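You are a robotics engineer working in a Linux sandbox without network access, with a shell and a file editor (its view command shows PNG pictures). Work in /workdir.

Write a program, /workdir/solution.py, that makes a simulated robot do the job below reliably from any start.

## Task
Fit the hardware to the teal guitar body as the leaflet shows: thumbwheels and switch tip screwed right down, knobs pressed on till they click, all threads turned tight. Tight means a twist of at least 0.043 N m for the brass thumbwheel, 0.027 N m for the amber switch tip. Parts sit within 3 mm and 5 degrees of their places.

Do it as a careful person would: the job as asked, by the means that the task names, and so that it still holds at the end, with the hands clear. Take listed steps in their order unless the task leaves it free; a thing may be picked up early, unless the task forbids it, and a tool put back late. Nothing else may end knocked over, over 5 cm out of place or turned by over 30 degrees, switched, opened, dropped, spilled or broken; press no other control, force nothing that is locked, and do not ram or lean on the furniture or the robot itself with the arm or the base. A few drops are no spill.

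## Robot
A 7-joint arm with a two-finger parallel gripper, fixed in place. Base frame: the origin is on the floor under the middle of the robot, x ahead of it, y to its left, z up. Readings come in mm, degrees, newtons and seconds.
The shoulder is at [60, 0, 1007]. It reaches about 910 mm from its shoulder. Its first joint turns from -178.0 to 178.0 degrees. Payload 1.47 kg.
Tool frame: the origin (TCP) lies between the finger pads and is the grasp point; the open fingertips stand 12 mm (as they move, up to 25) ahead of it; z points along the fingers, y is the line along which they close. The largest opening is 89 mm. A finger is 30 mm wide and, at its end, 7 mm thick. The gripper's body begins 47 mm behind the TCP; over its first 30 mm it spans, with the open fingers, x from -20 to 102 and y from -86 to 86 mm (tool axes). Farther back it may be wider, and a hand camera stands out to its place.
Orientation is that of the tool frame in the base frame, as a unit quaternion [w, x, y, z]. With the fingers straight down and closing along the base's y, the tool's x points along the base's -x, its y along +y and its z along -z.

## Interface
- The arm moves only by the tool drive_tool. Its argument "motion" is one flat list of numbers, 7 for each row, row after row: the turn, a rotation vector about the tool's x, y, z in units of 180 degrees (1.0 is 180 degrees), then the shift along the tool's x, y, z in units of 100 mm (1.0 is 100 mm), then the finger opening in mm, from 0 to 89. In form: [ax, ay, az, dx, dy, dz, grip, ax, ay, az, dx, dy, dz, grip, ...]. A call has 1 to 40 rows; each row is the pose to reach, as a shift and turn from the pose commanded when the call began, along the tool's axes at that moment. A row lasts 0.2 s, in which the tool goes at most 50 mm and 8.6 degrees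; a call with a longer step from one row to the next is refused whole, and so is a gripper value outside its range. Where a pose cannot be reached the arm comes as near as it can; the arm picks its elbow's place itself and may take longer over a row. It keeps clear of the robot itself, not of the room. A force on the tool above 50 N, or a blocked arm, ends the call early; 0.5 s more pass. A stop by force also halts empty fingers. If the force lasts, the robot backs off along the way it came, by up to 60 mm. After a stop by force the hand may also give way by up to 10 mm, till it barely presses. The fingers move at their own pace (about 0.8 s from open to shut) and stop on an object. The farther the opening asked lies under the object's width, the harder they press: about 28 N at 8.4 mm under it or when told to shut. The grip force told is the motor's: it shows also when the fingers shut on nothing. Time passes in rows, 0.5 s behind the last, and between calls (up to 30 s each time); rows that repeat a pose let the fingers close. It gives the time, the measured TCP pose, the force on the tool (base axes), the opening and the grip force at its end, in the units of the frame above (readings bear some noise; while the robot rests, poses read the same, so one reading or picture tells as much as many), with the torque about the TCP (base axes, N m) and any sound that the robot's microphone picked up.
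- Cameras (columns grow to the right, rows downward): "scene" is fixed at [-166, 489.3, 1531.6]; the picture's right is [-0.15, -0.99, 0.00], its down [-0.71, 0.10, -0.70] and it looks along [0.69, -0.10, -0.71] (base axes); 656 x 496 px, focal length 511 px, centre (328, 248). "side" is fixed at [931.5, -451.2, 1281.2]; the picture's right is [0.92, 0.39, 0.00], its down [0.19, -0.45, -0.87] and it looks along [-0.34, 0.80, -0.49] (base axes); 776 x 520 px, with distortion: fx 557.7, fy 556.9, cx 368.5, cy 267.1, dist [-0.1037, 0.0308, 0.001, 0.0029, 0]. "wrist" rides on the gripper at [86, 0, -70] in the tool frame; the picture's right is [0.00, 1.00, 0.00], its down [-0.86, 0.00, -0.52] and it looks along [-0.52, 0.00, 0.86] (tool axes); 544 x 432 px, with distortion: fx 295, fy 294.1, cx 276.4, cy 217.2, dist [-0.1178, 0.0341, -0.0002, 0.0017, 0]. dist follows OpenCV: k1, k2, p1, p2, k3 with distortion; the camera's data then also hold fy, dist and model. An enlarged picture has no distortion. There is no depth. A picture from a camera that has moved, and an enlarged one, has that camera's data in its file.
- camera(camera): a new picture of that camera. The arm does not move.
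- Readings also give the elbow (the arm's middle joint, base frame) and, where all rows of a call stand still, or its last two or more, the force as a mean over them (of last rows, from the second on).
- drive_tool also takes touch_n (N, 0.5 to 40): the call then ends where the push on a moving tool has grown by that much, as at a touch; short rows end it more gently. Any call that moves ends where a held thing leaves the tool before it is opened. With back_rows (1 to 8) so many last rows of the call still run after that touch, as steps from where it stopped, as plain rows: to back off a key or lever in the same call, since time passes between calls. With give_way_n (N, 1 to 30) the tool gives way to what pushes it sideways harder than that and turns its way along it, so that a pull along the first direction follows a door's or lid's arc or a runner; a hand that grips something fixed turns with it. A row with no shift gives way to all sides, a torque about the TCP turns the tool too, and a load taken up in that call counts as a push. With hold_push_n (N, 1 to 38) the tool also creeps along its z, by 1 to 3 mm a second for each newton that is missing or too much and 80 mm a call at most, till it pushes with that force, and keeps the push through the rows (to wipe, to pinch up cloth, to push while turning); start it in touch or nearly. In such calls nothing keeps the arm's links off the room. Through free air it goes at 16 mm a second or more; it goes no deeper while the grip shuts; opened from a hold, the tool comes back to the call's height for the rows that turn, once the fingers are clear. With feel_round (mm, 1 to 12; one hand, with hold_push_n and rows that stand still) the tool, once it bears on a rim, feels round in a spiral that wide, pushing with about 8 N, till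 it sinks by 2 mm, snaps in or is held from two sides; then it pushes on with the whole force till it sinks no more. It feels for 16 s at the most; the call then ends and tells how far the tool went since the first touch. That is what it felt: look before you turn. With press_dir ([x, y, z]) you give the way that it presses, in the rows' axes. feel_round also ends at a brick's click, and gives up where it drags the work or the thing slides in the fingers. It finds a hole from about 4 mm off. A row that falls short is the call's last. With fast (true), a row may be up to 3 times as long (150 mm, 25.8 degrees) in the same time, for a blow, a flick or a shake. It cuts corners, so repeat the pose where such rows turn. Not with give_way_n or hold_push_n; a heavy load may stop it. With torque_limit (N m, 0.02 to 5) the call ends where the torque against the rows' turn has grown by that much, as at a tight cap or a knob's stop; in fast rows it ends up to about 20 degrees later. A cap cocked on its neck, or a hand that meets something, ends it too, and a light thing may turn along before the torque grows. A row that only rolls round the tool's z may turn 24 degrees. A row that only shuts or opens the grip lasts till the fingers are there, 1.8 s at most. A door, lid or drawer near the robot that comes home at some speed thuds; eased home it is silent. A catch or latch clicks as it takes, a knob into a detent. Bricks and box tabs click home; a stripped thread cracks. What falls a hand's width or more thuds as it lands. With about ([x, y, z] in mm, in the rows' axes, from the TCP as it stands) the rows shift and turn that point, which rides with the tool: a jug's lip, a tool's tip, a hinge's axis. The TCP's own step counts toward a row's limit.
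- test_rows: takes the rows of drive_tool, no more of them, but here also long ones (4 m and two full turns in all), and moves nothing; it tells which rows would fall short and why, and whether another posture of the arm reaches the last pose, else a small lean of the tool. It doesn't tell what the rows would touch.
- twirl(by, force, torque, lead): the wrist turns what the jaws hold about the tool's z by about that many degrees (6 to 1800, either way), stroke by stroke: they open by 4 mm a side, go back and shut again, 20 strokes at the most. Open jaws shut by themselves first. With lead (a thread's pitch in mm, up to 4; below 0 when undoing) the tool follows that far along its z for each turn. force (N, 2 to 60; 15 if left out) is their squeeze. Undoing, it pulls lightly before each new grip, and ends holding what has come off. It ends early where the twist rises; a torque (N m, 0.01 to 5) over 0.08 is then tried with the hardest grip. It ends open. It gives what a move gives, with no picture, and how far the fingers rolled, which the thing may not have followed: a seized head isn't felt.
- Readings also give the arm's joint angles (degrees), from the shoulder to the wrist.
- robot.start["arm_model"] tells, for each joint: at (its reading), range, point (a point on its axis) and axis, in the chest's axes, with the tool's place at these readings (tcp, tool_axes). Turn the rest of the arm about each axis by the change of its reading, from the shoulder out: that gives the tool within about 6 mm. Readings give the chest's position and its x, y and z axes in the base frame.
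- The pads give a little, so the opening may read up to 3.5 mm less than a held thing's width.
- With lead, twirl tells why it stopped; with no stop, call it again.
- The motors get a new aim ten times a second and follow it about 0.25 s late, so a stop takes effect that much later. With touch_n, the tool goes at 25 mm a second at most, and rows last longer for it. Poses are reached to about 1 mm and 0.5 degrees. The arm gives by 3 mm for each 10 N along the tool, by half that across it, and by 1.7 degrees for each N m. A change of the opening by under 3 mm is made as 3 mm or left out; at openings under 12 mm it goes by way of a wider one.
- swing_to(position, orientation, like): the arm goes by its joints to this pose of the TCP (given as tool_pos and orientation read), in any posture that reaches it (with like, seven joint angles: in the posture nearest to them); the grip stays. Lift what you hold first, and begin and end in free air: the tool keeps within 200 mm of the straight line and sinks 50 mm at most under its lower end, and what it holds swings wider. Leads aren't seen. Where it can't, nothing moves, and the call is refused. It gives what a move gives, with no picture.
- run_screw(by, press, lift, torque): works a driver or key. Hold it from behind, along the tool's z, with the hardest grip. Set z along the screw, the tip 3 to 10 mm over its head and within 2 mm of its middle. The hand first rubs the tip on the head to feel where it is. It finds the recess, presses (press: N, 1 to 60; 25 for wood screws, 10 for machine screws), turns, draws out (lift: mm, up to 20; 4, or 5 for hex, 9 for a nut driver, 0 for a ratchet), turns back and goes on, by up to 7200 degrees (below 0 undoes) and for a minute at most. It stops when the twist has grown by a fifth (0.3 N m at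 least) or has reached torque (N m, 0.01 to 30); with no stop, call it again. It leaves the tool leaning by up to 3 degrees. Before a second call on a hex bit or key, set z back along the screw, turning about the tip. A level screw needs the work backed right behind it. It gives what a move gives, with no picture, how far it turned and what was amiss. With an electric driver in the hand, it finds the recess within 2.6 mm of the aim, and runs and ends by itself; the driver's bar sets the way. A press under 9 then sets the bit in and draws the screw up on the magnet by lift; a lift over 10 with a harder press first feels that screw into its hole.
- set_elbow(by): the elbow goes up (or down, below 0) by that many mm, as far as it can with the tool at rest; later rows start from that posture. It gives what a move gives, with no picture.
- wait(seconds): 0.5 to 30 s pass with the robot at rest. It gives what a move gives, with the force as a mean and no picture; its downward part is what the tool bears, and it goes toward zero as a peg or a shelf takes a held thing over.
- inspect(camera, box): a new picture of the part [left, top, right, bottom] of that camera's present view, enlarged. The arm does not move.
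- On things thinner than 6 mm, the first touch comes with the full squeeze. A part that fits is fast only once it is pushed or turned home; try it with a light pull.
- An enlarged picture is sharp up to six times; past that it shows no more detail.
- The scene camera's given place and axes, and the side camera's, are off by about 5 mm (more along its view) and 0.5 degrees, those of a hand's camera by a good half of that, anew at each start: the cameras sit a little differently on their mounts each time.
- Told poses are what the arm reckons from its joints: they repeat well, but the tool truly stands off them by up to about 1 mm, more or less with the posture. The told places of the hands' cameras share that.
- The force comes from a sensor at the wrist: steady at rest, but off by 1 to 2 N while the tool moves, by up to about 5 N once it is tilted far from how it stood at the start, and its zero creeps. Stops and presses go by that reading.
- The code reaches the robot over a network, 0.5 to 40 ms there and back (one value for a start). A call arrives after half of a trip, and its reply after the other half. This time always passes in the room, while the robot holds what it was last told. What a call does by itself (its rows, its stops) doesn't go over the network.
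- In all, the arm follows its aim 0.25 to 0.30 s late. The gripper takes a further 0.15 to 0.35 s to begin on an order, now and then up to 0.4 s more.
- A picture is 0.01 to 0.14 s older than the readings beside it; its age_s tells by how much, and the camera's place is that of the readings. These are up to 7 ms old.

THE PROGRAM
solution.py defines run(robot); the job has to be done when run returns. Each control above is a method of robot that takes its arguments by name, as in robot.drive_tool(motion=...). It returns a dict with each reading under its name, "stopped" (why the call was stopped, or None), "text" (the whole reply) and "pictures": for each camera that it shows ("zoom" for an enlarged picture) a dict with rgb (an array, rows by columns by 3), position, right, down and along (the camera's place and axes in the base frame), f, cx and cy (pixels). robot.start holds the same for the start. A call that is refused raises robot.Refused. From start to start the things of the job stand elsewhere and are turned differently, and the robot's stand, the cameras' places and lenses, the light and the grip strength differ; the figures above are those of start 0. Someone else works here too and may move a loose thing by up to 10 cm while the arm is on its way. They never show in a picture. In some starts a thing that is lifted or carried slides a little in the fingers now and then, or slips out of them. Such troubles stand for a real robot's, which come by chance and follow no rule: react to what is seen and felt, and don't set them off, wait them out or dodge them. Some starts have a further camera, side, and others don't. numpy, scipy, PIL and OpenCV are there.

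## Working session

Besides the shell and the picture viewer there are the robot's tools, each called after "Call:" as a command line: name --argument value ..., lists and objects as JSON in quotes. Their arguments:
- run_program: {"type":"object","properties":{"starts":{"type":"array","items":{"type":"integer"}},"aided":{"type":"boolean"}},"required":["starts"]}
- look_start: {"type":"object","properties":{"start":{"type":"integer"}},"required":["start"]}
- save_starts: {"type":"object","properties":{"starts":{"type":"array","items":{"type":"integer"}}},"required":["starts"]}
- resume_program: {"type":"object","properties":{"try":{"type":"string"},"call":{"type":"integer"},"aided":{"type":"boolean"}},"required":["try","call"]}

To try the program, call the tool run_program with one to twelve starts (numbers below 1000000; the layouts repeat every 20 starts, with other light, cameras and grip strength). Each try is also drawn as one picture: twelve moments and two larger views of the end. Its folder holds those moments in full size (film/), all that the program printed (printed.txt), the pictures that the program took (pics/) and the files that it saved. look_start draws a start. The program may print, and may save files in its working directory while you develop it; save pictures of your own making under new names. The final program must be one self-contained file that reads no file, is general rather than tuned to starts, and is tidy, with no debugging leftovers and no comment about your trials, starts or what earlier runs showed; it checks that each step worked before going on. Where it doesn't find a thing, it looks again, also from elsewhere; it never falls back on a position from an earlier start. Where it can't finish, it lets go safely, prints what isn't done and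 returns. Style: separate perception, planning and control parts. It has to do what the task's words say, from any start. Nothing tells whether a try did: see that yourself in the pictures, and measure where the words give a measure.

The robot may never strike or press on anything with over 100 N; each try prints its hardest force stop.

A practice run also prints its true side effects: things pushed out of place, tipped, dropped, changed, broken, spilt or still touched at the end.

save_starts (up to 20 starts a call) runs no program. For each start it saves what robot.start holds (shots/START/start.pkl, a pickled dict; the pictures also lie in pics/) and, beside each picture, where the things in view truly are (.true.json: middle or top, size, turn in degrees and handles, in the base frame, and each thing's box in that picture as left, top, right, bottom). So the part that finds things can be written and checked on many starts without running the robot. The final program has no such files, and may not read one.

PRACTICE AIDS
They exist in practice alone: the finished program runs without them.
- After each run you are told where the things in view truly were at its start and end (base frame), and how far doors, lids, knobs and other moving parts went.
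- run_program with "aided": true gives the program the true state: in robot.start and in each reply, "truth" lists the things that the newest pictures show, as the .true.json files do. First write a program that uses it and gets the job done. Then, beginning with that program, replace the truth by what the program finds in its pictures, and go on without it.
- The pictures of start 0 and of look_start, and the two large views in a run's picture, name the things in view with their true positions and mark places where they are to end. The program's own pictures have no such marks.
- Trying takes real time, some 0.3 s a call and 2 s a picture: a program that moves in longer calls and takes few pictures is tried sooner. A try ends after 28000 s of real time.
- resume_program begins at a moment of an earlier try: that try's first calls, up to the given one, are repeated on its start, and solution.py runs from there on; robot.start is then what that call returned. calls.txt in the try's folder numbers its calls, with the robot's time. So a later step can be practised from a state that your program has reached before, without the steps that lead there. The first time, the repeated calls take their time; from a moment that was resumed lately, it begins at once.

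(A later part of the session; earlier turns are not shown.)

View /workdir/runs/059_start128/film.png

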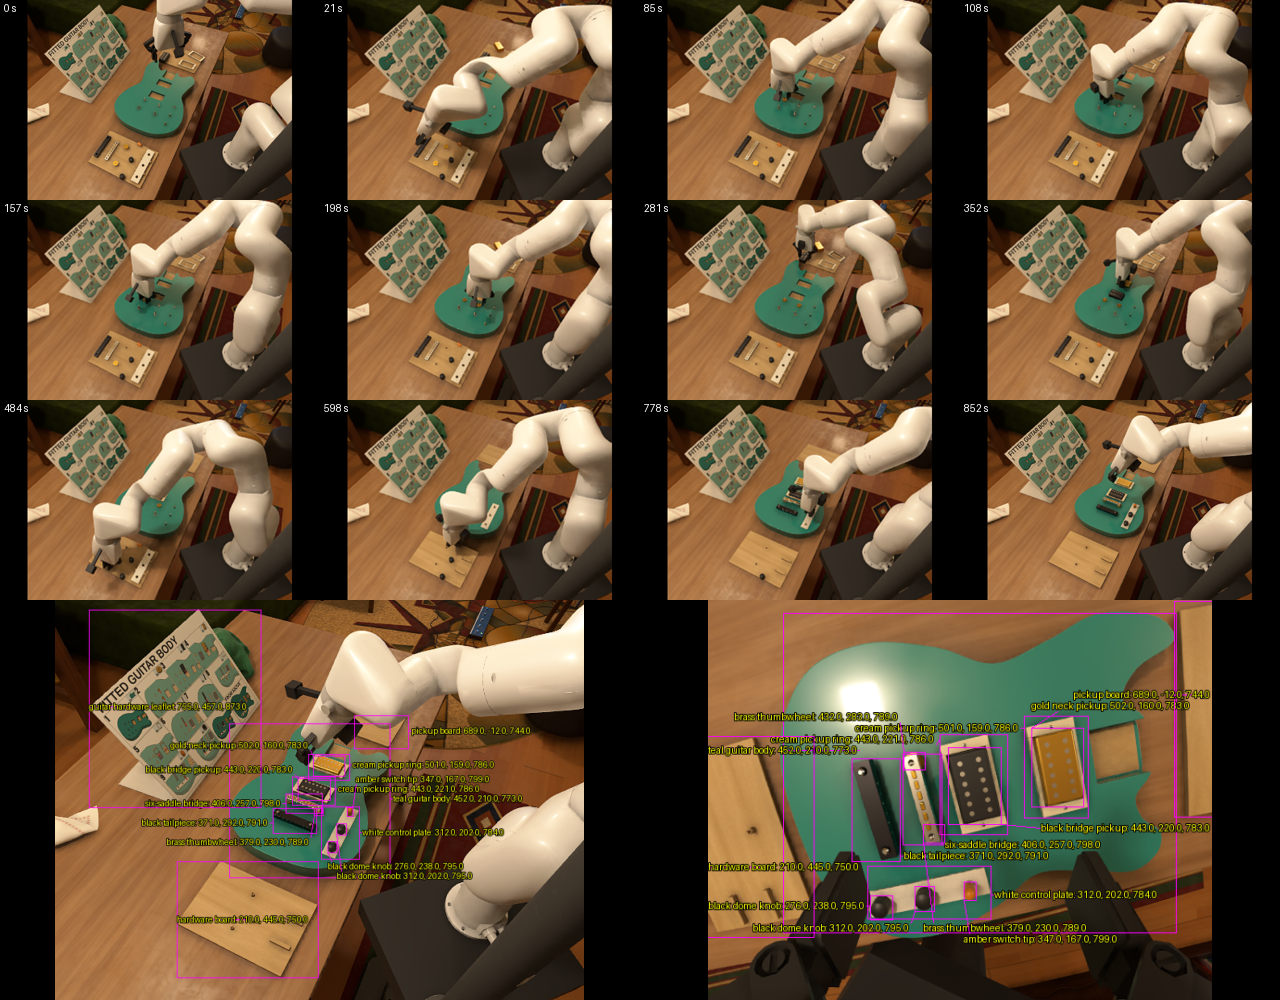

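```bash
cd /workdir && cmp solution.py dev/final_v7.py && echo "same as tested v7" && wc -l solution.py && python3 -m py_compile solution.py && echo compiles && grep -nE "open\(|pickle|truth|imwrite|\.save\(|np\.load" solution.py; ls; ls -d */059* 059* 2>/dev/null
```

```text
same as tested v7
2634 solution.py
compiles
1752:        def is_open(way):
__pycache__
dev
pics
runs
shots
solution.py
src
src_v1
src_v2
src_v3
src_v4
src_v5
src_v6
src_v7
start0
view
runs/059_start126
runs/059_start127
runs/059_start128
runs/059_start129
runs/059_start130
runs/059_start131
runs/059_start132
runs/059_start133
runs/059_start134
runs/059_start135
runs/059_start136
runs/059_start137
```

```bash
cd /workdir && for d in $(find . -maxdepth 2 -type d -name '059_start*' | sort); do echo "=== $d"; tail -n 25 $d/printed.txt; done
```

```text
=== ./runs/059_start126
All the hardware is fitted.
=== ./runs/059_start127
All the hardware is fitted.
=== ./runs/059_start128
Trying again: the part slipped out of the fingers.
Trying again: the part slipped out of the fingers.
Trying again: the fingers met something beside the bridge.
All the hardware is fitted.
=== ./runs/059_start129
All the hardware is fitted.
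=== ./runs/059_start130
All the hardware is fitted.
=== ./runs/059_start131
Trying again: the fingers did not close on the part as they should.
All the hardware is fitted.
=== ./runs/059_start132
All the hardware is fitted.
=== ./runs/059_start133
All the hardware is fitted.
=== ./runs/059_start134
All the hardware is fitted.
=== ./runs/059_start135
Trying again: the part slipped out of the fingers.
All the hardware is fitted.
=== ./runs/059_start136
All the hardware is fitted.
=== ./runs/059_start137
All the hardware is fitted.
```

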